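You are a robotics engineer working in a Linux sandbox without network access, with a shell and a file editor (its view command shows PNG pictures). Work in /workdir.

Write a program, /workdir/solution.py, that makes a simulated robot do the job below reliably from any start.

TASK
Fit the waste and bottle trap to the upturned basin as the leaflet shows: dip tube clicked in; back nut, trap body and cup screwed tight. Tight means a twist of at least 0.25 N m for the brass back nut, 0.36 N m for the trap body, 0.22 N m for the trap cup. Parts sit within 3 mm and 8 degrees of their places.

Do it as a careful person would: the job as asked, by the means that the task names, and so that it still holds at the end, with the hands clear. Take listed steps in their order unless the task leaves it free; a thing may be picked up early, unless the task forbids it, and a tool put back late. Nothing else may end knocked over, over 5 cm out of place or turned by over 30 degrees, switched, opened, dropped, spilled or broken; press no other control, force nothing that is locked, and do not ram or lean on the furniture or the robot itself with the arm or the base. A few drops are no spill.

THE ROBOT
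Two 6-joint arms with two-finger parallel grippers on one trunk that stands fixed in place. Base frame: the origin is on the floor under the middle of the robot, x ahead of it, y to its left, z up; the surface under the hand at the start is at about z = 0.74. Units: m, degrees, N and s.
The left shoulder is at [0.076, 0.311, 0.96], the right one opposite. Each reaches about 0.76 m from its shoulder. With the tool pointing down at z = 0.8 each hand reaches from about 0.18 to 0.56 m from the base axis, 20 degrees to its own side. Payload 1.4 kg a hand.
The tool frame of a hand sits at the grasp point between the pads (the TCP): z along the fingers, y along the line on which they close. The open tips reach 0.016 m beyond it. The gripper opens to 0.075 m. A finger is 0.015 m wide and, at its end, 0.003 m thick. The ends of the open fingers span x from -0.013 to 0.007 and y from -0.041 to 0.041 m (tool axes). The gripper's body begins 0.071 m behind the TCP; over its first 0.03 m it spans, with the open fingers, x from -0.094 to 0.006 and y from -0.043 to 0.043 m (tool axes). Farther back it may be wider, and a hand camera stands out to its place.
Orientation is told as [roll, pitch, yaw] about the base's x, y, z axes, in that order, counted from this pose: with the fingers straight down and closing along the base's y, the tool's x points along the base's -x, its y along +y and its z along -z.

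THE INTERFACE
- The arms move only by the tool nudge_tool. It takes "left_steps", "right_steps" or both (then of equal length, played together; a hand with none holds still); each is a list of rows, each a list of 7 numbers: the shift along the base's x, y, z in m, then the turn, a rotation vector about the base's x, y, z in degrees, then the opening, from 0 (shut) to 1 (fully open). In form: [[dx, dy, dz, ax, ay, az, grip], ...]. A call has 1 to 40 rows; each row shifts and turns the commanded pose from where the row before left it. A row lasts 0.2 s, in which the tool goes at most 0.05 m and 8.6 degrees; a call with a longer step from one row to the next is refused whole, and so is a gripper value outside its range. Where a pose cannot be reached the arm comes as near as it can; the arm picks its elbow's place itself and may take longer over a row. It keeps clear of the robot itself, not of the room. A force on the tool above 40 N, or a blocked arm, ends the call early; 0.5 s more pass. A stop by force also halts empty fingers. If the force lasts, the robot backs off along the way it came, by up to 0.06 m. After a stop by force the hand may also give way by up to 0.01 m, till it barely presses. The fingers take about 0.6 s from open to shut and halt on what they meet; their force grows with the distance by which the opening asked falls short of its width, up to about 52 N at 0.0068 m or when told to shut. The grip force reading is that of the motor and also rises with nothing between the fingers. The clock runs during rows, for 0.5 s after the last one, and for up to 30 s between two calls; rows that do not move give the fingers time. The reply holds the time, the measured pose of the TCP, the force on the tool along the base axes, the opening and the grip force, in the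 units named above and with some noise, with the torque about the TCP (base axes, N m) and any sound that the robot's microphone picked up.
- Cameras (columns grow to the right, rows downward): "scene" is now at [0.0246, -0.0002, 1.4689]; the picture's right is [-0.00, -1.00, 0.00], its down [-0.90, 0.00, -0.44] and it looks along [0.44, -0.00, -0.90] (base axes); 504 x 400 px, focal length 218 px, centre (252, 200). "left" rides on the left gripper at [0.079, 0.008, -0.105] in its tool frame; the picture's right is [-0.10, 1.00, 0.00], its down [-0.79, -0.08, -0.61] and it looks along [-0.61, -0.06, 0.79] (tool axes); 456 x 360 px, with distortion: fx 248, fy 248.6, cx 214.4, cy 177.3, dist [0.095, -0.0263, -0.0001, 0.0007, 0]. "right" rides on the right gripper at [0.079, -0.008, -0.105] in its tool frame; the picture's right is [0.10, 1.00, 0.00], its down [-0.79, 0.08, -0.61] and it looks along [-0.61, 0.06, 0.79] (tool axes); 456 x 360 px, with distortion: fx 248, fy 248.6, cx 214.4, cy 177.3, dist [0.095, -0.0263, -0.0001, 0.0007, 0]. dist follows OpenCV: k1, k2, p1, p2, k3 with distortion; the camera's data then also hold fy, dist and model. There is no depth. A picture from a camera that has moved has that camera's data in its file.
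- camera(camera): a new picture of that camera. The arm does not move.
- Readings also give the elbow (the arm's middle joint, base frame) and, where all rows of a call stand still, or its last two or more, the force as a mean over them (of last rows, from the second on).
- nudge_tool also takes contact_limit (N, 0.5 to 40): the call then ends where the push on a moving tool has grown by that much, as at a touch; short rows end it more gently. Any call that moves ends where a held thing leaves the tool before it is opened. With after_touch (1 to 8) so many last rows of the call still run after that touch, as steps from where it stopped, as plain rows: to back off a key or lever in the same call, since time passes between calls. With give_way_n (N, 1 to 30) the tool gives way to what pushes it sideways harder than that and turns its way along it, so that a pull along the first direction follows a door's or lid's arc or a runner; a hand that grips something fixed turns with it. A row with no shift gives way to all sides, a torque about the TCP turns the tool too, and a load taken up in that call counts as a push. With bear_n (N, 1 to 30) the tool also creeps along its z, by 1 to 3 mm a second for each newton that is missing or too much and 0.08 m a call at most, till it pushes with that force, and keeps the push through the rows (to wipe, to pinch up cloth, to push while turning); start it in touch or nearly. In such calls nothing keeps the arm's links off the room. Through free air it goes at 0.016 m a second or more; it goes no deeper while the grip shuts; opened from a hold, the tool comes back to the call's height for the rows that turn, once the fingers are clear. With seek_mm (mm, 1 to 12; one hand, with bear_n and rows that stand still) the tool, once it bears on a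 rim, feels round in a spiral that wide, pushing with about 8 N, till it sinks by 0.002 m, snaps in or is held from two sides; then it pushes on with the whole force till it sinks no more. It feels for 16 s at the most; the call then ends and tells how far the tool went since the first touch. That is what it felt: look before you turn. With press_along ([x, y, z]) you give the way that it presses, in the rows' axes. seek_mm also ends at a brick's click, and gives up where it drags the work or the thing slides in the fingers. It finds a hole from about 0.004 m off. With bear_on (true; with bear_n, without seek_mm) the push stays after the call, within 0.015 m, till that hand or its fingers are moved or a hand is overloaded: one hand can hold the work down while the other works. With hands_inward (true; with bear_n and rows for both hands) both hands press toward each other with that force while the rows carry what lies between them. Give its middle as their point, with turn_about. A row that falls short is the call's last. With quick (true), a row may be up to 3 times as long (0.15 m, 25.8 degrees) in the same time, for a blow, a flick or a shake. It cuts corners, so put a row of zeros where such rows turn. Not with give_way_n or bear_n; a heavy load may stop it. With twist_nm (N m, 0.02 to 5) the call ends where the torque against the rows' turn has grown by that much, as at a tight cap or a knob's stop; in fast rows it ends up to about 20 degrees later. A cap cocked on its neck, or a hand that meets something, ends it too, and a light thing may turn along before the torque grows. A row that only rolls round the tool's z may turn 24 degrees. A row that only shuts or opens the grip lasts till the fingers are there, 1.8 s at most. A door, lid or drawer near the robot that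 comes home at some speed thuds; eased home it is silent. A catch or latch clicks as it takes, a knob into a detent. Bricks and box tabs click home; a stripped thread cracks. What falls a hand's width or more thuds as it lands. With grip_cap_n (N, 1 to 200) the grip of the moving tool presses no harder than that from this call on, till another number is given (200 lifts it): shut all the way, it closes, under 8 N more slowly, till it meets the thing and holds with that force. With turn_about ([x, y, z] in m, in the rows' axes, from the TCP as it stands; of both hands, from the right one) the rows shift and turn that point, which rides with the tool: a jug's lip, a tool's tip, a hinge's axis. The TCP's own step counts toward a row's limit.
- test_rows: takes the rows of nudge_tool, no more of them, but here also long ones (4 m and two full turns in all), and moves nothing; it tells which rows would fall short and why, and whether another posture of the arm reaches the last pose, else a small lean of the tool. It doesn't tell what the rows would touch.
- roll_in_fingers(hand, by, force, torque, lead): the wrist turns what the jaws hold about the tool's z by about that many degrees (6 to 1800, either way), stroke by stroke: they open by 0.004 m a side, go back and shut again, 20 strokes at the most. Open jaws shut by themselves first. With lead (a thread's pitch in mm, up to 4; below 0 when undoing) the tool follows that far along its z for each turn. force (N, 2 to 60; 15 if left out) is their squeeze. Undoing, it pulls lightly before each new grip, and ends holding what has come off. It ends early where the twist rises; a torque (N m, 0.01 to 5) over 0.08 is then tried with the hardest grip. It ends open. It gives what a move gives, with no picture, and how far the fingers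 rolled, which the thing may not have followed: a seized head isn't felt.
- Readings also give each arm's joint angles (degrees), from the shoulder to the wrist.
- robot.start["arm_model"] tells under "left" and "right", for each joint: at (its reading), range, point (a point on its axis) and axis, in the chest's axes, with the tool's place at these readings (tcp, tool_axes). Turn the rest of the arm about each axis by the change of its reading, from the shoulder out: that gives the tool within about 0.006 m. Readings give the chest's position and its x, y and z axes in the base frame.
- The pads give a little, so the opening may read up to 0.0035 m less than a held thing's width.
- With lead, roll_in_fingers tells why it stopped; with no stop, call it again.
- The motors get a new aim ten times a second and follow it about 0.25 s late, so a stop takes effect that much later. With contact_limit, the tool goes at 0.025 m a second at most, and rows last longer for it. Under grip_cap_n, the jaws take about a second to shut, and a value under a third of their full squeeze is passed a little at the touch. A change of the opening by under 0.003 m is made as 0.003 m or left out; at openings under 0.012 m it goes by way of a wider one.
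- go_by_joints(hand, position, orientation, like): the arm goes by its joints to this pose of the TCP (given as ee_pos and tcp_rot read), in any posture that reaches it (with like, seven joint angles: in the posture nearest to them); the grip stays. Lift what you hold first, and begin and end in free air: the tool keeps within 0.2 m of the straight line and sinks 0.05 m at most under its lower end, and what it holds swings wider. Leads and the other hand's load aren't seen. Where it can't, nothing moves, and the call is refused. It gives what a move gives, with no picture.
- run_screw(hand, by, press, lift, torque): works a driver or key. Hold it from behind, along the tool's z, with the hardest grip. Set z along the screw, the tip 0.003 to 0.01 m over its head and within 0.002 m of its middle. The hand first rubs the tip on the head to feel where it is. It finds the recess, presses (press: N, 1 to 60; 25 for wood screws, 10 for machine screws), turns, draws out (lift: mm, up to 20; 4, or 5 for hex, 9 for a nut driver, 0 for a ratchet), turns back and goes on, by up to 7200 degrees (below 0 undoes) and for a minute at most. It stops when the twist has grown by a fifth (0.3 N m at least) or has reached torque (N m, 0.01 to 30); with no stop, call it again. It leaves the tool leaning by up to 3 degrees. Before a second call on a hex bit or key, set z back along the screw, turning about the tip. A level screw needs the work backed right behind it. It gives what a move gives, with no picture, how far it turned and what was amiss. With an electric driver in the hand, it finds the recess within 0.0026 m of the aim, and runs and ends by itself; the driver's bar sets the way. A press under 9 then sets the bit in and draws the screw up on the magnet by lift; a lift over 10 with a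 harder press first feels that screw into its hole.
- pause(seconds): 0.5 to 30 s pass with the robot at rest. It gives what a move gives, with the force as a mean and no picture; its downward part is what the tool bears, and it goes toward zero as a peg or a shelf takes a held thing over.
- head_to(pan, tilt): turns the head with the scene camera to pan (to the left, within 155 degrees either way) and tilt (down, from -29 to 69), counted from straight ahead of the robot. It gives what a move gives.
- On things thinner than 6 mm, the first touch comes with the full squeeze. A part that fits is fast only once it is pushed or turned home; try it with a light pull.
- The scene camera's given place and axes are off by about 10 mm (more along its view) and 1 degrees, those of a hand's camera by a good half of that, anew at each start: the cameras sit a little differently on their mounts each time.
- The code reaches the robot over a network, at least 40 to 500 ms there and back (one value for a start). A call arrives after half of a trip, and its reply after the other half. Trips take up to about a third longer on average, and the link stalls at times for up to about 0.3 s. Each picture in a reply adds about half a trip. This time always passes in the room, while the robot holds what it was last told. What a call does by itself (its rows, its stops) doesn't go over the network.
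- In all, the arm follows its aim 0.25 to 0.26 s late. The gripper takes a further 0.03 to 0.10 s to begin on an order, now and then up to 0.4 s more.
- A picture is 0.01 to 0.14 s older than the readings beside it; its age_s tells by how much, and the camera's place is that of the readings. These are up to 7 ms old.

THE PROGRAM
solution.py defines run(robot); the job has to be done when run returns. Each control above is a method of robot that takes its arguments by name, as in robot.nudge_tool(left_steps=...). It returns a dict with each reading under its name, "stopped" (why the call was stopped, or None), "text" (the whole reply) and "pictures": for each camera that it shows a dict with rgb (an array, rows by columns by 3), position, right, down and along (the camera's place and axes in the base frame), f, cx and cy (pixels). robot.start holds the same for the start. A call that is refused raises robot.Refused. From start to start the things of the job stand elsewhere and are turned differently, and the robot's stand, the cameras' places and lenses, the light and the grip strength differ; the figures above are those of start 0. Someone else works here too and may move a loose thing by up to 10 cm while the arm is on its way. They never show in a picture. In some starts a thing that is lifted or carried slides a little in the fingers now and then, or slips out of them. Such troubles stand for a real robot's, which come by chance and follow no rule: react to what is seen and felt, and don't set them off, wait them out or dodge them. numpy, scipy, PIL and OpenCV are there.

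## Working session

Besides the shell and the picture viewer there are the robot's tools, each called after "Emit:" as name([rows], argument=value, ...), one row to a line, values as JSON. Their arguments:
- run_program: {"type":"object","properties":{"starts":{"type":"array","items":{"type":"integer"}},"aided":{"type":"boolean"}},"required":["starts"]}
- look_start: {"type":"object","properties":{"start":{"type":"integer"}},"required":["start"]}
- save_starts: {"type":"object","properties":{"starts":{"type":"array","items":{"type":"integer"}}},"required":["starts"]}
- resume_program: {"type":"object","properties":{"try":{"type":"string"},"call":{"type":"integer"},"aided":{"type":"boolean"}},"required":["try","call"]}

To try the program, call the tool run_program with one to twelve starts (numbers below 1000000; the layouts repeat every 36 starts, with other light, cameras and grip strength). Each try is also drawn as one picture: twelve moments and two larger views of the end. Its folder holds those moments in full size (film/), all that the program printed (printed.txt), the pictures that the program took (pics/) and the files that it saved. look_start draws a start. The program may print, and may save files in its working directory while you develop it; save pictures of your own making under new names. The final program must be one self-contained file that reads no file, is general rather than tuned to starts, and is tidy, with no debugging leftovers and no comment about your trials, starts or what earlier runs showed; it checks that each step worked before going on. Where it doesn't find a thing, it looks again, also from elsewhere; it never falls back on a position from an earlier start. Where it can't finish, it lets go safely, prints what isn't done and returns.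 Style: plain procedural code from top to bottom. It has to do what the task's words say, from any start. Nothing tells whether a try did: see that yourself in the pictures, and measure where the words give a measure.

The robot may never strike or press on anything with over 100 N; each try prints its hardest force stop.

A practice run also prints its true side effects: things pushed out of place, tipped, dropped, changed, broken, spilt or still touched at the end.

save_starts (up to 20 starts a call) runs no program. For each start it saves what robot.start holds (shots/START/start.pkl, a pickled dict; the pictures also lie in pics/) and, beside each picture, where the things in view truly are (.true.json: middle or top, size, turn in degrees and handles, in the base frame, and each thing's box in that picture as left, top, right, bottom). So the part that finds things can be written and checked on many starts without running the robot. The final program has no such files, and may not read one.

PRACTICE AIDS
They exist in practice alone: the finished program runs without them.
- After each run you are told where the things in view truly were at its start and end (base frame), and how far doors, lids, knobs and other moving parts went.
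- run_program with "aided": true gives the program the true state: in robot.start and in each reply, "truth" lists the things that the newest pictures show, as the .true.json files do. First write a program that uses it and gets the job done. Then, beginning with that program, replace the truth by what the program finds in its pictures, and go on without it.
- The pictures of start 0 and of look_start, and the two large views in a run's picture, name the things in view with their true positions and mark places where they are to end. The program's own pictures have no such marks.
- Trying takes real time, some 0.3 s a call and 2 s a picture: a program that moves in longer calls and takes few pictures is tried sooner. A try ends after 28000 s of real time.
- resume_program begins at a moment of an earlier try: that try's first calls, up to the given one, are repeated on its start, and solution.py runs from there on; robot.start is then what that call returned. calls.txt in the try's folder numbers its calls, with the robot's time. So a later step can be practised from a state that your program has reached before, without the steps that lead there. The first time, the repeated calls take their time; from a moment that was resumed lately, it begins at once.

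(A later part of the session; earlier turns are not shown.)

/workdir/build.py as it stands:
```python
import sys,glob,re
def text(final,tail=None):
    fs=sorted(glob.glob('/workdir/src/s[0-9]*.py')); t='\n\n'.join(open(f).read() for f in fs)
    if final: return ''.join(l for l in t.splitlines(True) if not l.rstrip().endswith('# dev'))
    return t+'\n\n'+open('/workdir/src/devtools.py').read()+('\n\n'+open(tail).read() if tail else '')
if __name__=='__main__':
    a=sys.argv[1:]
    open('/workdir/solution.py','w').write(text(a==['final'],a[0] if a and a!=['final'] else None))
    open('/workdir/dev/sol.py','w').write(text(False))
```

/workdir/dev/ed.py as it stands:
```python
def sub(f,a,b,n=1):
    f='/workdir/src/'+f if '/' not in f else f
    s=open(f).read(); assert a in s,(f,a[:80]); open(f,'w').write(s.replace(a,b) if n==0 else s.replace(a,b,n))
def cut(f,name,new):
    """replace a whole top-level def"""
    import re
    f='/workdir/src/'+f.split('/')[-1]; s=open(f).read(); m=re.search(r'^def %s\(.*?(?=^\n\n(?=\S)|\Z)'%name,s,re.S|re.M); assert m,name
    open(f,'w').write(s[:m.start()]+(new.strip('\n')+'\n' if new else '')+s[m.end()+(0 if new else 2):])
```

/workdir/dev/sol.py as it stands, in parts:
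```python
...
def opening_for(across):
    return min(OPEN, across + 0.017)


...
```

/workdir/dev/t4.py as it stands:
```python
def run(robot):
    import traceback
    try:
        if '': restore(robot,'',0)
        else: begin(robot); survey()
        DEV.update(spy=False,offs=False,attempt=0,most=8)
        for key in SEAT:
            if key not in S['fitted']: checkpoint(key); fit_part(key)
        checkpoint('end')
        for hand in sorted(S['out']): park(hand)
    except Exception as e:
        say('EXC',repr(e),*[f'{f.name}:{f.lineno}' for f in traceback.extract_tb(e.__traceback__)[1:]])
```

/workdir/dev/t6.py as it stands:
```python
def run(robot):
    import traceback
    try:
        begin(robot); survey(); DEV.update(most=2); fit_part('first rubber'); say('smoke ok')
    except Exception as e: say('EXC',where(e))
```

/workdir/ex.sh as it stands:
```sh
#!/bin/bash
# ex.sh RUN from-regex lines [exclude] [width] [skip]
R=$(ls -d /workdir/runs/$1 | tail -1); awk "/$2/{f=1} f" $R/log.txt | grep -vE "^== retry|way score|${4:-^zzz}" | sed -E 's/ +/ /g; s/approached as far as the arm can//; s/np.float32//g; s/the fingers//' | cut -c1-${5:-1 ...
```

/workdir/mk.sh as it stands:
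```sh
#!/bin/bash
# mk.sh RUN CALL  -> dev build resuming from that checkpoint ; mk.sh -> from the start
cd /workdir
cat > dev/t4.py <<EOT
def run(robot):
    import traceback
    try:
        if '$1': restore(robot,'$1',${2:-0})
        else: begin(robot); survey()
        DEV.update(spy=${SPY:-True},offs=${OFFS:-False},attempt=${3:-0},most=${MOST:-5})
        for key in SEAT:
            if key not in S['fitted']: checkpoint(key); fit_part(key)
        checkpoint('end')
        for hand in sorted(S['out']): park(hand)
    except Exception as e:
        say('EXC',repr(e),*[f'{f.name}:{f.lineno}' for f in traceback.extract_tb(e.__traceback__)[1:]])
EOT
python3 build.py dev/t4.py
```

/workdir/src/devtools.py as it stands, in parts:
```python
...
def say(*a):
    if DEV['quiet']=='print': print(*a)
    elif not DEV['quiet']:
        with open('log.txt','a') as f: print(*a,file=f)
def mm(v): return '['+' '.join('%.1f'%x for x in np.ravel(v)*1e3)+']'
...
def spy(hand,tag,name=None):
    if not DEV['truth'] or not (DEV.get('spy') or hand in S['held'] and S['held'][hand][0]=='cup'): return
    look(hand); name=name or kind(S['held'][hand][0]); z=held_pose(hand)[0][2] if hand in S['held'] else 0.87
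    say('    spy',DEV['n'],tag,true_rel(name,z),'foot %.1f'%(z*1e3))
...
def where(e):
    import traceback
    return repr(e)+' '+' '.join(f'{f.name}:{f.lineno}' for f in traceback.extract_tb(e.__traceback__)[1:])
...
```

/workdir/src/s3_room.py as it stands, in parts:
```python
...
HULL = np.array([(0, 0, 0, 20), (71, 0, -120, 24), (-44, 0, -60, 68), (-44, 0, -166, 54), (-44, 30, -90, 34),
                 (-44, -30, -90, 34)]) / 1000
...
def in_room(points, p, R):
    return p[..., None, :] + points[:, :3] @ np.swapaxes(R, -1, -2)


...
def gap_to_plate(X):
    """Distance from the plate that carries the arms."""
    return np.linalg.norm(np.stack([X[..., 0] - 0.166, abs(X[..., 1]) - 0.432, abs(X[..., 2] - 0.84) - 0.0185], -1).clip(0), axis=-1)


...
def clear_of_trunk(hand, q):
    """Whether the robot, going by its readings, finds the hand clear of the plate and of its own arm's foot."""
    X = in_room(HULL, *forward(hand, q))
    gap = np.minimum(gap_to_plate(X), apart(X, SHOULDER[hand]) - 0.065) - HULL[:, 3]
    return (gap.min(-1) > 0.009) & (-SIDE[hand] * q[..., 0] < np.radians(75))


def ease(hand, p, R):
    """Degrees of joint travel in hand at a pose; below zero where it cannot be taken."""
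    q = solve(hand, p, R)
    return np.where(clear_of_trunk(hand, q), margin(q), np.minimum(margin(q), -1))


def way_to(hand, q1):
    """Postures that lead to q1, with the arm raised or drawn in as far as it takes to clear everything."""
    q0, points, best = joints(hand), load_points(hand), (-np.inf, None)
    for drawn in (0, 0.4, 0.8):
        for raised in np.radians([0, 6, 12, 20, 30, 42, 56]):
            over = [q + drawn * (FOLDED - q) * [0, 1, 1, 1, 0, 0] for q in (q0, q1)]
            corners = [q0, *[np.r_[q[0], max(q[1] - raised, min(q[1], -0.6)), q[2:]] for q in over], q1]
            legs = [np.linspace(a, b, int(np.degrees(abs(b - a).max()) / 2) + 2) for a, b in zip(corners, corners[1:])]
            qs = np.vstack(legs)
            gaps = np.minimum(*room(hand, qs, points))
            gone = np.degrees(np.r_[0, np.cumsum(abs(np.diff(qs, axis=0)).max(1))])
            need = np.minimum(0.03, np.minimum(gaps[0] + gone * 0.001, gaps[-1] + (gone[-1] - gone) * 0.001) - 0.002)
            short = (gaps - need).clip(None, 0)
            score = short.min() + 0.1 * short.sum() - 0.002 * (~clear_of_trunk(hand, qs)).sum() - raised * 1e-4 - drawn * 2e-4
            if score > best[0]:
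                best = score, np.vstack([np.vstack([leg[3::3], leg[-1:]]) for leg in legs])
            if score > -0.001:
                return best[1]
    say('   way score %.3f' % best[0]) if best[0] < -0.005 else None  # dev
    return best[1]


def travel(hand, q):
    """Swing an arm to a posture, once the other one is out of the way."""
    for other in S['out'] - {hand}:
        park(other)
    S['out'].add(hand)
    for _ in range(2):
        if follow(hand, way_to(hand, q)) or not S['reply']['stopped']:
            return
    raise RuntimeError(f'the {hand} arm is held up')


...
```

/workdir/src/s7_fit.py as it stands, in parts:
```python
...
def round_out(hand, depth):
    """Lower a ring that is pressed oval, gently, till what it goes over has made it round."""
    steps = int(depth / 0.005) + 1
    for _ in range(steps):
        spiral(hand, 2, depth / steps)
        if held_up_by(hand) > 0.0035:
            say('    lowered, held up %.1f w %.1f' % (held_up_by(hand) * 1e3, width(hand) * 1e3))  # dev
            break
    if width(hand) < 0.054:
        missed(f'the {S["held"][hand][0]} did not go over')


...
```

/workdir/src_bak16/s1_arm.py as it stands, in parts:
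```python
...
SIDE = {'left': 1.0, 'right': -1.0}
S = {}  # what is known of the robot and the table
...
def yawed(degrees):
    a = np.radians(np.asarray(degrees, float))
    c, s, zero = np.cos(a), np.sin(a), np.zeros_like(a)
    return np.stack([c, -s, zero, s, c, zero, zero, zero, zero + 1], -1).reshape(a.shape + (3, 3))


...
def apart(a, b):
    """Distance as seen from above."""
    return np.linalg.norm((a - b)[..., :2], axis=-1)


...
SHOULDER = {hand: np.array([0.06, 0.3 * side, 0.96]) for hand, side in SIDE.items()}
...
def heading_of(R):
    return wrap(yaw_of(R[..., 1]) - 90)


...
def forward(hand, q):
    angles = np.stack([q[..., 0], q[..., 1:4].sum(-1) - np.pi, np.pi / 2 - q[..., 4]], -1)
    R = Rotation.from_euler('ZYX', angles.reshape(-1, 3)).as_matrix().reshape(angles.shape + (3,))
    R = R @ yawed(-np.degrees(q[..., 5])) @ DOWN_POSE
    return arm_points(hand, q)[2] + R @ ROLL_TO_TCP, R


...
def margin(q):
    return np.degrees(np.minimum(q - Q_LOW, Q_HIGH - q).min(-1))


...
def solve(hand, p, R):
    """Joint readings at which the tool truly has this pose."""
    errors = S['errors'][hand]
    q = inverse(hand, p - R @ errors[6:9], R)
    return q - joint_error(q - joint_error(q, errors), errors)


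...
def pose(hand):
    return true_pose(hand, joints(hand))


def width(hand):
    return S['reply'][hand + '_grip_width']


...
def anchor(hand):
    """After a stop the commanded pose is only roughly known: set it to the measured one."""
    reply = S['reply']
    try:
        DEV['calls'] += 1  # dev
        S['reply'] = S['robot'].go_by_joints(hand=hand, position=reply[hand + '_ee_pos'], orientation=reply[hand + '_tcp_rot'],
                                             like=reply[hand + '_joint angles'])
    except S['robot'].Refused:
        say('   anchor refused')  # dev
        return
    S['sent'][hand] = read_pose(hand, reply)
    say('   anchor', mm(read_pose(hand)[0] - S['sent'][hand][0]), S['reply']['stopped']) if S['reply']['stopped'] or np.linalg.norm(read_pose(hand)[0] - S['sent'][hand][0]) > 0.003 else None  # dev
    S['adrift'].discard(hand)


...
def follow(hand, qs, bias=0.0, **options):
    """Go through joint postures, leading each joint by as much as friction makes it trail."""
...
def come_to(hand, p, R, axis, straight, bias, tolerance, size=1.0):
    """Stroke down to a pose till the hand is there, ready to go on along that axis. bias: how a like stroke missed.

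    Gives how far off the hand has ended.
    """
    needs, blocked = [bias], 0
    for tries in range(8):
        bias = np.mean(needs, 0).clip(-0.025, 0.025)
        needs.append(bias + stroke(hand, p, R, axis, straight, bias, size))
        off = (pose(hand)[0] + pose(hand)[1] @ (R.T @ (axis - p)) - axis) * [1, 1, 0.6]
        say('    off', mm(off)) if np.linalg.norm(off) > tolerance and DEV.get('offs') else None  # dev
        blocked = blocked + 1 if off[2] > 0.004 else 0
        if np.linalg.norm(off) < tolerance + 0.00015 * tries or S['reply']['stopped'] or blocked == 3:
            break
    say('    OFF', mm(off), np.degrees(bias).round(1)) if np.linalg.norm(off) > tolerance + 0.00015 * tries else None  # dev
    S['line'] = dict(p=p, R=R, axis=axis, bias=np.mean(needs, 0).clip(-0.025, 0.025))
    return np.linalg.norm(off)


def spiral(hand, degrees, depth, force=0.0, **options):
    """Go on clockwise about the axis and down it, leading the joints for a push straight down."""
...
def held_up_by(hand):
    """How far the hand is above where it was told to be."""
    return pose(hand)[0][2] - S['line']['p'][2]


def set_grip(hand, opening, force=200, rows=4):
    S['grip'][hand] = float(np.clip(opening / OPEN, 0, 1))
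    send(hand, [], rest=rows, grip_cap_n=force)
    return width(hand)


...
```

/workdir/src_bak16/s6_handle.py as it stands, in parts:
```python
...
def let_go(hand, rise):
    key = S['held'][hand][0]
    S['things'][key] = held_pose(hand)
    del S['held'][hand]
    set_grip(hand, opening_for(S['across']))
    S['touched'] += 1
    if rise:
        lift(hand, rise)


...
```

```bash
cd /workdir; ./ex.sh 088_start57 '^== nut' 34 'viewpoint|^  waste|nothing|stack' 130; echo ...;  ./ex.sh 088_start57 '^== body' 42 'viewpoint|^  waste|nothing|stack' 130
```

```text
== nut call 147 t377 12:08 cpu 25
 plan nut right cost 8/1 tilt 40 hd -82
 seen 49 nut 0.55 1.00 raw z 742.5 lean 1.1 [317.7 -320.1 740.4] {off -3 -3 1 y-107/9}
 seen 50 nut 0.57 1.00 raw z 741.4 lean 0.4 [317.2 -322.2 740.6] {off -4 -5 1 y-107/10}
 held 51 0.49 [-0.4 0.1 -0.1] tip 1.0 w 51.8 
 !! c157 stopped in row 13 (right hand): the held thing left the tool
 held 52 0.00 [0.0 0.0 0.0] tip 0.0 w 14.6 unseen
 TROUBLE the nut slipped out of 
 find again nut [471.8 -62.4 898.3] [316.4 -321.4 790.5] [317.2 -322.2 740.6]
 seen 53 nut 0.61 1.00 raw z 746.7 lean 2.6 [492.6 -120.2 750.6] {off -2 -1 0 y163/-141}
 plan nut right cost 33/2 tilt 53 hd -14 -> [300.0 0.0] up
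 seen 54 nut 0.51 0.99 raw z 751.7 lean 1.1 [499.5 -125.5 750.9] {off 4 -7 0 y163/-81}
 seen 55 nut 0.46 0.95 raw z 749.3 lean 0.8 [495.5 -124.8 750.1] {off 1 -6 -0 y163/-80}
 held 56 0.54 [1.6 -0.3 1.2] tip 4.3 w 58.0 
 held 57 0.57 [0.0 0.0 -0.2] tip 0.9 w 58.0 
 plan nut left cost 0/0 tilt 20 hd 6
 seen 58 nut 0.36 0.84 raw z 761.3 lean 5.8 [337.5 -12.1 751.5] {off 10 6 1 y-16/-89}
 plan nut left cost 34/2 tilt 53 hd -11 -> [320.0 220.0] up
 seen 59 nut 0.61 0.99 raw z 742.6 lean 0.2 [341.8 -17.4 740.6] {off 14 1 1 y-16/-135}
 plan nut left cost 0/0 tilt 20 hd 3
 seen 60 nut 0.70 0.99 raw z 740.9 lean 0.4 [339.3 -13.5 740.5] {off 11 4 1 y-16/-136}
 seen 61 nut 0.71 0.99 raw z 740.6 lean 0.6 [340.6 -13.5 740.4] {off 13 5 1 y-16/-136}
 OFF [-3.3 3.0 -0.7] [-0.1 1.4 -1.4 1.4 0.3 0.1]
 TROUBLE the hand does not get down to the nut
 plan nut left cost 1/1 tilt 20 hd -58
 seen 62 nut 0.64 0.99 raw z 740.3 lean 0.8 [339.6 -14.6 740.1] {off 12 3 1 y-16/-136}
 seen 63 nut 0.72 0.98 raw z 740.3 lean 0.9 [340.3 -15.2 740.2] {off 12 3 1 y-16/-136}
 held 64 0.66 [0.4 -0.1 -0.1] tip 0.2 w 52.1 
 held 65 0.62 [-0.2 -0.2 0.4] tip 0.2 w 52.1 
 truly {-3 1 882 t0 y85}
 held 66 0.66 [0.2 0.1 -0.2] tip 0.2 w 52.1 
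 OFF [-1.5 1.9 -1.4] [ 0. 1.3 -1.4 1.4 0.7 0.1]
 drawn [-0.1 -1.1 0.0] hu -0.9 deg 65
 held 67 0.48 [-0.4 0.4 -0.2] tip 1.1 w 52.1 
...
== body call 412 t1077 12:14 cpu 48
 plan body right cost 47/12 tilt 52 hd -45 -> [329.2 -94.3] lying
 seen 89 body 0.63 0.96 raw z 771.0 lean 88.6 [705.9 -74.8 771.0] {off 7 -23 0 y67/-25}
 plan body right cost 35/7 tilt 54 hd -44 -> [337.8 -90.7] lying
 seen 90 body 0.61 0.92 raw z 769.8 lean 89.0 [704.2 -73.3 769.8] {off 5 -21 0 y67/-25}
 seen 91 body 0.58 0.88 raw z 768.8 lean 89.1 [704.2 -73.7 768.8] {off 5 -21 0 y67/-25}
 held 92 0.57 [-1.8 0.6 -0.8] tip 0.9 w 53.2 
 held 93 0.56 [0.5 0.4 0.1] tip 0.9 w 53.2 
 plan body right cost 3/1 tilt -30 hd 83 -> [320.0 -60.0] up
 seen 94 body 0.67 1.00 raw z 760.3 lean 87.8 [333.0 -85.8 760.3] {off -7 6 0 y-147/119}
 seen 95 body 0.66 1.00 raw z 759.8 lean 88.0 [332.0 -88.1 759.8] {off -9 4 0 y-147/120}
 !! c435 right hand out of reach, : row 3 (row 3: the arm would meet the robot's body; short by 0.01 m and 5.0 degrees)
 anchor refused
 !! c442 right hand out of reach, : row 6 (row 6: the arm would meet the robot's body; short by 0.004 m and 2.0 degrees)
 anchor refused
 OFF [0.8 0.7 -5.0] [-0.4 1.4 -1.4 -0.2 -0.7 1.4]
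 TROUBLE the hand does not get down to the body
 seated red 96 False 0.01 [9.1 -0.2 -10.4] lean 1.9 {0 0 870 t0 y176} None
 seated red 97 True 0.56 [-4.0 -1.2 3.2] lean 3.8 {0 0 870 t0 y176} 
 plan body left cost 4/1 tilt 58 hd -5 -> [320.0 -60.0] up
 seen 98 body 0.72 0.94 raw z 769.6 lean 89.0 [352.8 -93.0 769.6] {off 11 -1 0 y-148/121}
 plan body left cost 4/1 tilt 58 hd -5 -> [320.0 -60.0] up
 seen 99 body 0.75 0.95 raw z 768.9 lean 88.8 [354.5 -91.9 768.9] {off 13 -0 0 y-148/121}
 seen 100 body 0.65 0.86 raw z 769.3 lean 89.3 [354.7 -91.3 769.3] {off 13 0 0 y-148/121}
 bad width 0.0
 bad width 0.0
 TROUBLE  missed the body
 seated red 101 True 0.58 [0.1 -0.5 -0.9] lean 2.4 {0 0 870 t0 y176} 
 plan body left cost 5/1 tilt 30 hd -5 -> [320.0 -140.0] up
 NOT seen 102 body 0.19 0.87 None {off 40 27 0 y-173/121}
 find again body [354.7 -91.4 769.4] [329.1 -95.1 803.7] [704.5 -73.8 769.4]
 seen 106 body 0.73 0.99 raw z 763.4 lean 88.4 [297.6 -126.9 763.4] {off -4 3 0 y-173/93}
 plan body left cost 4/1 tilt 58 hd -25 -> [320.0 -60.0] up
 seen 107 body 0.62 0.94 raw z 768.5 lean 88.8 [308.6 -133.3 768.5] {off 7 -3 0 y-173/95}
 plan body left cost 4/1 tilt 58 hd -24 -> [320.0 -60.0] up
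 seen 108 body 0.70 0.95 raw z 768.6 lean 88.8 [309.0 -132.6 768.6] {off 7 -3 0 y-173/95}
 seen 109 body 0.66 0.87 raw z 770.1 lean 89.5 [311.8 -130.3 770.1] {off 10 -1 0 y-173/96}
 !! c496 stopped in row 6 (left hand): the held thing left the tool
 held 110 0.00 [0.0 0.0 0.0] tip 0.0 w 0.0 unseen
 TROUBLE the body slipped out of 
 seated red 111 True 0.54 [-0.9 -0.6 -0.0] lean 2.0 {0 0 870 t0 y176} 
 find again body [315.7 -132.3 815.1] [311.8 -130.9 769.4] [311.8 -130.9 769.4]
```

```bash
cd /workdir; sed -n '1,106p' src/s3_room.py; sed -n '/^def look_at/,$p' src/s3_room.py; grep -h "out of reach" runs/08[48]*/log.txt | sed -E 's/.*(left|right) hand.*row [0-9]+: ([^;]*);.*/\1 \2/' | sort | uniq -c
```

```text
# ---------------------------------------------------------------- room for the arm

CELL = 0.004
GRID = np.stack(np.meshgrid(np.arange(0.1, 0.86, CELL), np.arange(-0.86, 0.86, CELL), [TABLE], indexing='ij'), -1)[:, :, 0]
BLADE = [(16, -6, 7, 3), (12, -8, 7, 3), (8, -12, 7, 3.5), (0, -19, 7, 4.5), (-8, -24, 7, 5.5), (-16, -29, 7, 6.5),
         (-30, -38, 8, 11), (-44, -50, 9, 15), (-58, -62, 10, 18)]  # a finger in mm: z, from x, to x, thickness
BALLS = ([(x, y, z, 14) for x in (-80, -56, -32, -8) for y in (-32, -11, 11, 32) for z in (-85, -100)]
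         + [(-93, y, z, 4) for y in (-42, 0, 42) for z in (-73, -100)]
         + [(-44, 0, -125, 42), (-44, 0, -166, 42), (40, 0, -118, 18), (76, 8, -120, 22), (76, -8, -120, 22)])
HULL = np.array([(0, 0, 0, 20), (71, 0, -120, 24), (-44, 0, -60, 68), (-44, 0, -166, 54), (-44, 30, -90, 34),
                 (-44, -30, -90, 34)]) / 1000
FOLDED = np.radians([0, -10, 100, 80, 90, 0])
BOARD = np.array([0.125, 0.092])  # half its length and width
ROW, RAIL = 0.046, 0.011  # a row of washers from the board's middle, a rail from its row's middle


def finger_points(opening):
    """Points on the fingers: x, y, z, radius."""
    return np.array([(x, side * (opening * 500 + y), z, 0) for z, x0, x1, thickness in BLADE
                     for x in np.linspace(x0, x1, 4) for y in (0, thickness) for side in (1, -1)]) / 1000


def hand_points(opening):
    """The fingers' points, and balls that fill the gripper and its camera."""
    return np.vstack([finger_points(opening), np.array(BALLS) / 1000])


def part_points(name, c, A):
    """Small balls on a part's outside."""
    a = np.arange(8) * np.pi / 4
    rims = [s['origin'] + np.c_[r * np.cos(a), r * np.sin(a), 0 * a + z] @ s['axes'].T for s in SHAPE[name]
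            for r in [s['P'][:, 0].max()] for z in np.linspace(s['P'][:, 1].min(), s['P'][:, 1].max(), 3)]
    X = c + np.concatenate(rims) @ A.T
    return np.c_[X, np.full(len(X), 0.002)]


def load_points(hand):
    """The hand as it is now, with what it holds."""
    points = hand_points(width(hand))
    if hand in S['held']:
        key, c, A = S['held'][hand]
        points = np.vstack([points, part_points(kind(key), c, A)])
    return points


def in_room(points, p, R):
    return p[..., None, :] + points[:, :3] @ np.swapaxes(R, -1, -2)


def on_grid(values, X):
    i, j = [((X[..., k] - GRID[0, 0, k]) / CELL + 0.5).astype(int).clip(0, GRID.shape[k] - 1) for k in (0, 1)]
    return values[i, j]


def gap_to_ground(X):
    """Distance from the table, the washer board and its rails."""
    c, A = S['board']
    along, across, height = np.moveaxis(abs((X - c) @ A), -1, 0)
    board = np.maximum(np.maximum(along - BOARD[0], across - BOARD[1]), height - 0.006)
    rails = np.maximum(np.maximum(along - BOARD[0], abs(abs(across - ROW) - RAIL) - 0.0028), height - 0.014)
    return np.minimum(X[..., 2] - TABLE, np.minimum(board, rails))


def gap_to_plate(X):
    """Distance from the plate that carries the arms."""
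    return np.linalg.norm(np.stack([X[..., 0] - 0.166, abs(X[..., 1]) - 0.432, abs(X[..., 2] - 0.84) - 0.0185], -1).clip(0), axis=-1)


def gap_to_things(X, skip=()):
    """Distance from the known parts, from everything else that stands on the table, and from the plate."""
    gap = np.min([gap_to_plate(X), *[np.hypot(on_grid(away, X), (X[..., 2] - top).clip(0)) for away, top in S['clutter']]], 0)
    for key, (c, A) in S['things'].items():
        near = apart(X, c) < (0.24 if key == 'basin' else 0.18)
        if key not in skip and near.any():
            gap[near] = np.minimum(gap[near], distance(SHAPE[kind(key)], c, A, X[near]))
    return gap


def room(hand, qs, points, skip=()):
    """Clearance of the given points of the hand, and of the forearm, in each posture."""
    X = in_room(points, *true_pose(hand, qs))
    elbow, wrist, _ = arm_points(hand, qs + joint_error(qs, S['errors'][hand]))
    forearm = np.stack([elbow + (wrist - elbow) * u for u in (0.4, 0.6, 0.8, 1)], -2)
    X, radii = np.concatenate([X, forearm], -2), np.r_[points[:, 3], [0.04] * 4]
    return (gap_to_things(X, skip) - radii).min(-1), (gap_to_ground(X) - radii).min(-1)


def clear_of_trunk(hand, q):
    """Whether the robot, going by its readings, finds the hand clear of the plate and of its own arm's foot."""
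    X = in_room(HULL, *forward(hand, q))
    gap = np.minimum(gap_to_plate(X), apart(X, SHOULDER[hand]) - 0.065) - HULL[:, 3]
    return (gap.min(-1) > 0.009) & (-SIDE[hand] * q[..., 0] < np.radians(75))


def ease(hand, p, R):
    """Degrees of joint travel in hand at a pose; below zero where it cannot be taken."""
    q = solve(hand, p, R)
    return np.where(clear_of_trunk(hand, q), margin(q), np.minimum(margin(q), -1))


def way_to(hand, q1):
    """Postures that lead to q1, with the arm raised or drawn in as far as it takes to clear everything."""
    q0, points, best = joints(hand), load_points(hand), (-np.inf, None)
    for drawn in (0, 0.4, 0.8):
        for raised in np.radians([0, 6, 12, 20, 30, 42, 56]):
            over = [q + drawn * (FOLDED - q) * [0, 1, 1, 1, 0, 0] for q in (q0, q1)]
def look_at(hand, target, reach, side=0, slant=0):
    """A picture of a place from about that far, that many degrees round it and that far off the vertical."""
    gaze = unit(np.array([-0.25, 0.45, 0.93] if hand in S['held'] else [-0.37, 0, 0.93]))
    turns, tilts, reaches = combine(np.arange(-90, 91, 15), np.arange(-30, 56, 5), [reach, reach + 0.04])
    R = tilted(bearing(hand, target) + turns, tilts)
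    eye = target - reaches[:, None] * (R @ gaze)
    p = eye - R @ S['mount'][hand][0]
    free, gaps = ease(hand, p, R), np.minimum(*room(hand, solve(hand, p, R), load_points(hand)))
    sight = target + (eye - target)[:, None] * np.linspace(0.2, 0.8, 7)[:, None]
    hidden = distance(SHAPE['basin'], *S['things']['basin'], sight).min(1) < 0.02
    cost = (abs(lean_of(R @ gaze) - slant) + 0.3 * abs(turns - side) + 200 * (reaches - reach) + 30 * hidden
            + 3 * (8 - free).clip(0) + 2000 * (0.035 - gaps).clip(0))
    cost[(free < 2) | (gaps < 0.01)] = np.inf
    if np.isinf(cost.min()):
        return None
    move_to(hand, p[cost.argmin()], R[cost.argmin()])
    return look(hand)
      1  TROUBLE the body is out of reach
      1 left the arm can't take that pose from this posture
     10 right the arm can't take that pose from this posture
     20 right the arm would meet the robot's body
```

```bash
cd /workdir; grep -n "out of reach, " runs/08[48]*/log.txt | sed -E 's/runs.//; s/.log.txt//; s/approached as far as the arm can//; s/hand out of reach//; s/the arm//; s/ +/ /g' | cut -c1-140 | awk -F: '{c[$1]++; if(c[$1]<=2) print}'; for f in runs/088_*/log.txt; do grep -B3 -A1 "can't take" $f | head -5 | cut -c1-110 | tail -4; done | head -24
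```

```text
084_start0:82: !! c148 right , : row 20 (row 20: would meet the robot's body; short by 0.007 m and 0.0 degrees)
084_start0:88: !! c155 right , : row 1 (row 1: would meet the robot's body; short by 0.003 m and 7.0 degrees)
084_start2:192: !! c665 right , : row 1 (row 1: can't take that pose from this posture; short by 0.0 m and 4.0 degrees)
084_start2:275: !! c936 right , : row 1 (row 1: can't take that pose from this posture; short by 0.0 m and 3.0 degrees)
084_start23:111: !! c325 right , : row 1 (row 1: can't take that pose from this posture; short by 0.0 m and 3.0 degrees)
084_start31:44: !! c81 right , : row 1 (row 1: would meet the robot's body; short by 0.002 m and 4.0 degrees)
084_start31:46: !! c84 right , : row 1 (row 1: would meet the robot's body; short by 0.005 m and 4.0 degrees)
084_start32:41: !! c69 right , : row 3 (row 3: would meet the robot's body; short by 0.011 m and 6.0 degrees)
084_start4:138: !! c251 right , : row 1 (row 1: would meet the robot's body; short by 0.003 m and 3.0 degrees)
084_start4:140: !! c254 right , : row 1 (row 1: would meet the robot's body; short by 0.008 m and 4.0 degrees)
088_start34:321: !! c946 right , : row 1 (row 1: can't take that pose from this posture; short by 0.0 m and 3.0 degrees)
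088_start44:105: !! c319 right , : row 1 (row 1: can't take that pose from this posture; short by 0.0 m and 5.0 degrees)
088_start44:149: !! c540 right , : row 1 (row 1: can't take that pose from this posture; short by 0.0 m and 4.0 degrees)
088_start45:98: !! c175 right , : row 1 (row 1: can't take that pose from this posture; short by 0.0 m and 4.0 degrees)
088_start45:218: !! c647 right , : row 1 (row 1: can't take that pose from this posture; short by 0.0 m and 3.0 degrees)
088_start49:276: !! c778 left , : row 1 (row 1: can't take that pose from this posture; short by 0.0 m and 3.0 degrees)
088_start57:154: !! c435 right , : row 3 (row 3: would meet the robot's body; short by 0.01 m and 5.0 degrees)
088_start57:156: !! c442 right , : row 6 (row 6: would meet the robot's body; short by 0.004 m and 2.0 degrees)
088_start71:246: !! c811 right , : row 1 (row 1: can't take that pose from this posture; short by 0.0 m and 4.0 degrees)
 screwing cup 1.8 right tilt 25 from 100 to -19
    twist free 0.12 0.35 0.44
   !! c946 right hand out of reach, approached as far as the arm can: row 1 (row 1: the arm can't take that po
  tight after 1015 z 923.0 free [0.09 0.12 0.15] higher 0.0
    sight 57 0.70 [-3.1 0.2 0.4] z 854.0 {0 0 859 t0 y-51}
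    twist free 0.12 0.34 0.42 0.51
   !! c319 right hand out of reach, approached as far as the arm can: row 1 (row 1: the arm can't take that po
  tight after 1376 z 842.4 free [0.08 0.12 0.15] higher 0.0
  held 57 0.61 [0.5 -0.8 -0.5] tip 1.7 w 51.9 
    pulled up 1.6 of 11.0 [-6.0, -12.1, -6.1]
   !! c175 right hand out of reach, approached as far as the arm can: row 1 (row 1: the arm can't take that po
 screwing nut 2.0 left tilt 15 from 35 to -84
    sight 158 0.63 [3.8 2.5 -1.8] z 929.5 {0 0 954 t0 y149}
    sight 159 0.56 [-0.5 -2.1 1.7] z 929.5 {0 0 954 t0 y149}
   !! c778 left hand out of reach, approached as far as the arm can: row 1 (row 1: the arm can't take that pos
    twist free 0.11 0.19 0.40 0.48
   !! c806 stopped in row 7 (right hand): twist
    twist free 0.10 0.33 0.52
   !! c811 right hand out of reach, approached as far as the arm can: row 1 (row 1: the arm can't take that po
  tight after 1008 z 922.1 free [0.08 0.11 0.16] higher 0.0
```

```bash
cd /workdir; grep -n "clear_of_trunk" src/*.py | cut -c1-120; cat > /tmp/e.py <<'EOF'
import sys; sys.path.insert(0,'dev')
from ed import *
cut('s3_room.py','clear_of_trunk','''def gap_to_trunk(hand, q):
    """How far the robot, going by its readings, finds the hand from the plate and from its own arm's foot."""
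    X = in_room(HULL, *forward(hand, q))
    gap = np.minimum(gap_to_plate(X), apart(X, SHOULDER[hand]) - 0.065) - HULL[:, 3]
    return np.where(-SIDE[hand] * q[..., 0] < np.radians(75), gap.min(-1), 0)
''')
cut('s3_room.py','ease','''def ease(hand, p, R):
    """Degrees of joint travel, or millimetres from the trunk, in hand at a pose; below one where it cannot be taken."""
    q = solve(hand, p, R)
    return np.minimum(margin(q), 1000 * gap_to_trunk(hand, q) - 8)
''')
sub('s3_room.py',"(~clear_of_trunk(hand, qs)).sum()","(gap_to_trunk(hand, qs) < 0.009).sum()")
sub('s3_room.py',"""        if follow(hand, way_to(hand, q)) or not S['reply']['stopped']:
            return
""","""        if follow(hand, way_to(hand, q)) or not S['reply']['stopped']:
            S['adrift'].add(hand)
            return
""")
sub('s6_handle.py',"""    set_grip(hand, opening_for(S['across']))
    S['touched'] += 1
""","""    set_grip(hand, opening_for(S['across']))
    S['adrift'].add(hand)
    S['touched'] += 1
""")
sub('s1_arm.py','''"""After a stop the commanded pose is only roughly known: set it to the measured one."""''','''"""Stops, limits and long moves leave the commanded pose only roughly known: set it to the measured one."""''')
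sub('s1_arm.py',"""    needs, blocked = [bias], 0
""","""    needs, blocked, anchored = [bias], 0, False
""")
sub('s1_arm.py',"""        if np.linalg.norm(off) < tolerance + 0.00015 * tries or S['reply']['stopped'] or blocked == 3:
            break
""","""        if np.linalg.norm(off) < tolerance + 0.00015 * tries or S['reply']['stopped'] or blocked == 3:
            break
        if abs(needs[-1]).max() > 0.03 and not anchored:  # more than friction accounts for
            say('    reanchor', np.degrees(needs[-1]).round(1))  # dev
            S['adrift'].add(hand)
            needs, anchored = [np.zeros(6)], True
""")
sub('s7_fit.py',"""        spiral(hand, 2, depth / steps)
""","""        spiral(hand, 2, depth / steps)
        spy(hand, 'w %.1f hu %.1f side %s' % (width(hand) * 1e3, held_up_by(hand) * 1e3, mm((pose(hand)[0] - S['line']['p']) @ yawed(heading_of(pose(hand)[1])))))  # dev
""")
sub('devtools.py',"S['held'][hand][0]=='cup')","S['held'][hand][0]=='blue')")
EOF
python3 /tmp/e.py; sed -n '/^def look(/,/^def /p' src/s2_vision.py | head -30;  ./ex.sh 088_start0 '^== nut' 22 'viewpoint|^  waste|nothing|stack' 130; ./ex.sh 088_start0 '^== body' 32 'viewpoint|^  waste|nothing|stack' 130
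```

```text
src/s3_room.py:88:def clear_of_trunk(hand, q):
src/s3_room.py:98:    return np.where(clear_of_trunk(hand, q), margin(q), np.minimum(margin(q), -1))
src/s3_room.py:114:            score = short.min() + 0.1 * short.sum() - 0.002 * (~clear_of_trunk(hand, qs)).sum() - rai
def look(hand):
    reply = S['robot'].camera(camera=hand)
    view = make_view(reply['pictures'][hand])
    eye, axes = S['told mount'][hand]
    R = view['axes'].T @ axes
    view.update(hand=hand, q=inverse(hand, view['eye'] - R @ eye, R))
    keep_picture(view, reply)  # dev
    return mask_hand(placed(view), width(hand))


def learn(view, label, point, level, trust, normal=None):
== nut call 139 t350 12:08 cpu 24
 plan nut right cost 7/5 tilt -15 hd -15 -> [440.0 -300.0] up
 seen 49 nut 0.68 0.80 raw z 743.9 lean 0.6 [203.9 -7.3 741.5] {off -4 -2 2 y-32/28}
 plan nut right cost 10/8 tilt -15 hd -65 -> [440.0 -300.0] up
 seen 50 nut 0.64 0.88 raw z 743.7 lean 0.7 [204.6 -8.0 741.3] {off -3 -3 2 y-32/28}
 seen 51 nut 0.57 0.88 raw z 742.4 lean 1.9 [205.0 -8.0 740.9] {off -3 -3 1 y-32/27}
 OFF [-1.1 2.9 4.0] [ 0. 0.8 0.2 -1. 0.1 0.3]
 TROUBLE the hand does not get down to the nut
 plan nut right cost 17/15 tilt -15 hd -66 -> [440.0 -300.0] up
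 seen 52 nut 0.62 0.89 raw z 742.1 lean 0.6 [204.0 -7.1 740.7] {off -4 -2 1 y-32/28}
 seen 53 nut 0.58 0.85 raw z 741.6 lean 1.2 [204.6 -8.2 740.7] {off -3 -3 1 y-32/27}
 OFF [-1.3 1.3 3.2] [ 0. 1.1 0.5 -1.4 0.9 0.8]
 held 54 0.64 [-0.5 -0.4 -0.8] tip 0.7 w 52.0 
 held 55 0.71 [-0.3 -0.0 -0.1] tip 1.8 w 52.0 
 plan nut right cost 0/0 tilt 20 hd -0
 seen 56 nut 0.70 0.98 raw z 737.9 lean 0.9 [438.0 -299.1 739.1] {off -7 -1 -0 y-30/30}
 seen 57 nut 0.69 0.98 raw z 736.9 lean 0.9 [438.0 -298.9 738.2] {off -7 -1 -1 y-30/30}
 held 58 0.65 [-0.9 -0.3 0.4] tip 1.2 w 52.0 
 held 59 0.63 [-0.1 0.1 0.1] tip 0.4 w 52.0 
 truly {1 -3 880 t1 y33}
 held 60 0.62 [0.2 -0.1 -0.3] tip 0.3 w 52.0 
 drawn [0.5 -0.7 0.0] hu -2.0 deg 65
== body call 391 t1039 12:14 cpu 38
 plan body right cost 4/0 tilt 40 hd -12 -> [460.0 -200.0] up
 seen 82 body 0.73 1.00 raw z 765.1 lean 88.3 [495.7 -162.2 765.1] {off -5 -2 0 y-84/-174}
 seen 83 body 0.70 1.00 raw z 766.7 lean 88.5 [495.8 -162.0 766.7] {off -4 -2 0 y-84/-174}
 held 84 0.67 [-0.1 1.1 2.9] tip 2.0 w 50.7 
 held 85 0.71 [-0.1 0.6 -0.7] tip 0.7 w 50.7 
 plan body right cost 2/0 tilt 30 hd -4
 seen 86 body 0.71 1.00 raw z 737.1 lean 0.7 [467.6 -200.8 739.1] {off -7 -1 -1 y-180/-179}
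 seen 87 body 0.70 1.00 raw z 737.2 lean 0.7 [467.9 -200.1 738.6] {off -7 -0 -2 y-180/-179}
 !! c414 stopped in row 10 (right hand): the held thing left the tool
 held 88 0.00 [0.0 0.0 0.0] tip 0.0 w 5.4 unseen
 TROUBLE the body slipped out of 
 seated red 89 True 0.59 [0.4 -1.6 -0.2] lean 5.3 {0 1 870 t0 y161} 
 find again body [468.5 -200.6 787.9] [467.9 -200.1 738.6] [467.9 -200.1 738.6]
 seen 90 body 0.69 0.98 raw z 750.6 lean 36.0 [486.9 -195.0 750.6] {off -8 -5 -5 y-170/-165}
 plan body left cost 0/0 tilt 47 hd -4
 seen 91 body 0.72 0.98 raw z 759.8 lean 38.2 [496.2 -193.9 759.8] {off 0 -3 3 y-170/-168}
 seen 92 body 0.68 0.97 raw z 760.0 lean 38.2 [496.0 -193.2 760.0] {off -0 -3 3 y-170/-168}
 bad width 0.0
 bad width 0.0
 TROUBLE  missed the body
 seated red 93 True 0.62 [-1.5 0.3 0.2] lean 1.6 {0 1 870 t0 y161} 
 plan body left cost 0/0 tilt 51 hd 12
 NOT seen 94 body 0.09 0.48 None {off 13 -52 13 y-129/-168}
 find again body [496.0 -193.2 760.0] [468.5 -200.6 787.9] [467.9 -200.1 738.6] [467.9 -200.1 738.6]
 seen 95 body 0.77 0.97 raw z 762.2 lean 88.3 [480.8 -154.9 762.2] {off -7 -4 0 y-129/140}
 plan body left cost 11/1 tilt 32 hd 8 -> [560.0 400.0] up
 seen 96 body 0.72 0.98 raw z 770.3 lean 89.4 [485.0 -156.3 770.3] {off -1 -5 0 y-129/141}
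 seen 97 body 0.74 1.00 raw z 770.4 lean 89.3 [486.5 -153.8 770.4] {off -0 -2 0 y-129/142}
 held 98 0.60 [-2.3 -1.4 -1.9] tip 1.3 w 51.3 
 held 99 0.65 [0.1 0.1 -0.0] tip 0.3 w 51.3 
 plan body left cost 2/1 tilt 25 hd -22
```

```bash
cd /workdir; python3 build.py dev/t6.py
```

```text
(no output)
```

Emit:
run_program(starts=[52], aided=true)

```text
start 52: the program ran to its end; ended at 171 s after 82 calls; force stops 0; side effects: none; picture: runs/089_start52/film.png
truly, at the start (base frame, m): upturned steel basin middle [0.467, 0.013, 0.806], turned -87.0 degrees; thick rubber washer middle [0.455, 0.476, 0.757], turned -102.0 degrees; grey overflow collar middle [0.529, -0.296, 0.75], turned 2.0 degrees; thick rubber washer middle [0.417, 0.3, 0.757], turned -102.0 degrees; white plastic washer middle [0.436, 0.388, 0.755], turned -102.0 degrees; small red washer middle [0.515, 0.32, 0.755], turned -102.0 degrees; blue sealing ring middle [0.537, 0.417, 0.756], turned -102.0 degrees; brass back nut middle [0.292, -0.369, 0.745], turned -117.0 degrees; trap body middle [0.251, -0.143, 0.766], turned 98.0 degrees; grey dip tube middle [0.409, -0.344, 0.756], turned 97.0 degrees; trap cup middle [0.424, -0.204, 0.764], turned 158.0 degrees; washer board middle [0.481, 0.378, 0.747], turned -102.0 degrees; thread tape spool middle [0.4, 0.82, 0.748], turned -90.0 degrees
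truly, at the end (base frame, m): upturned steel basin middle [0.467, 0.013, 0.806], turned -87.0 degrees; grey overflow collar middle [0.529, -0.296, 0.75], turned 2.0 degrees; thick rubber washer middle [0.468, 0.013, 0.813], turned 152.0 degrees; brass back nut middle [0.292, -0.369, 0.745], turned -117.0 degrees; trap body middle [0.251, -0.143, 0.766], turned 98.0 degrees; grey dip tube middle [0.409, -0.344, 0.756], turned 97.0 degrees; trap cup middle [0.424, -0.204, 0.764], turned 158.0 degrees; trap leaflet middle [0.748, 0.193, 0.873], turned -98.0 degrees; blue taped plastic pipe middle [0.418, -0.565, 0.792], turned -90.0 degrees; red taped copper pipe middle [0.418, -0.615, 0.792], turned -90.0 degrees; washer board middle [0.481, 0.378, 0.747], turned -102.0 degrees; long copper pipe middle [0.482, -0.565, 0.804], turned -90.0 degrees; grey blanking plug middle [0.418, -0.665, 0.769], turned -90.0 degrees; long plastic pipe middle [0.482, -0.615, 0.804], turned -90.0 degrees; pipe stand middle [0.45, -0.64, 0.753], turned -90.0 degrees
```

```bash
cd /workdir; tail -3 runs/089_start52/log.txt | cut -c1-200; grep -c anchor runs/089_start52/log.txt; SPY=False MOST=8 ./mk.sh
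```

```text
  waste 24 left 0.81 0.81 [-0.7 0.6 -0.1] z 871.9 raw 869.9 b 0.27
 seated first rubber 24 True 0.65 [-1.2 -0.2 0.7] lean 0.5 {1 0 813 t0 y152} 
smoke ok
0
```

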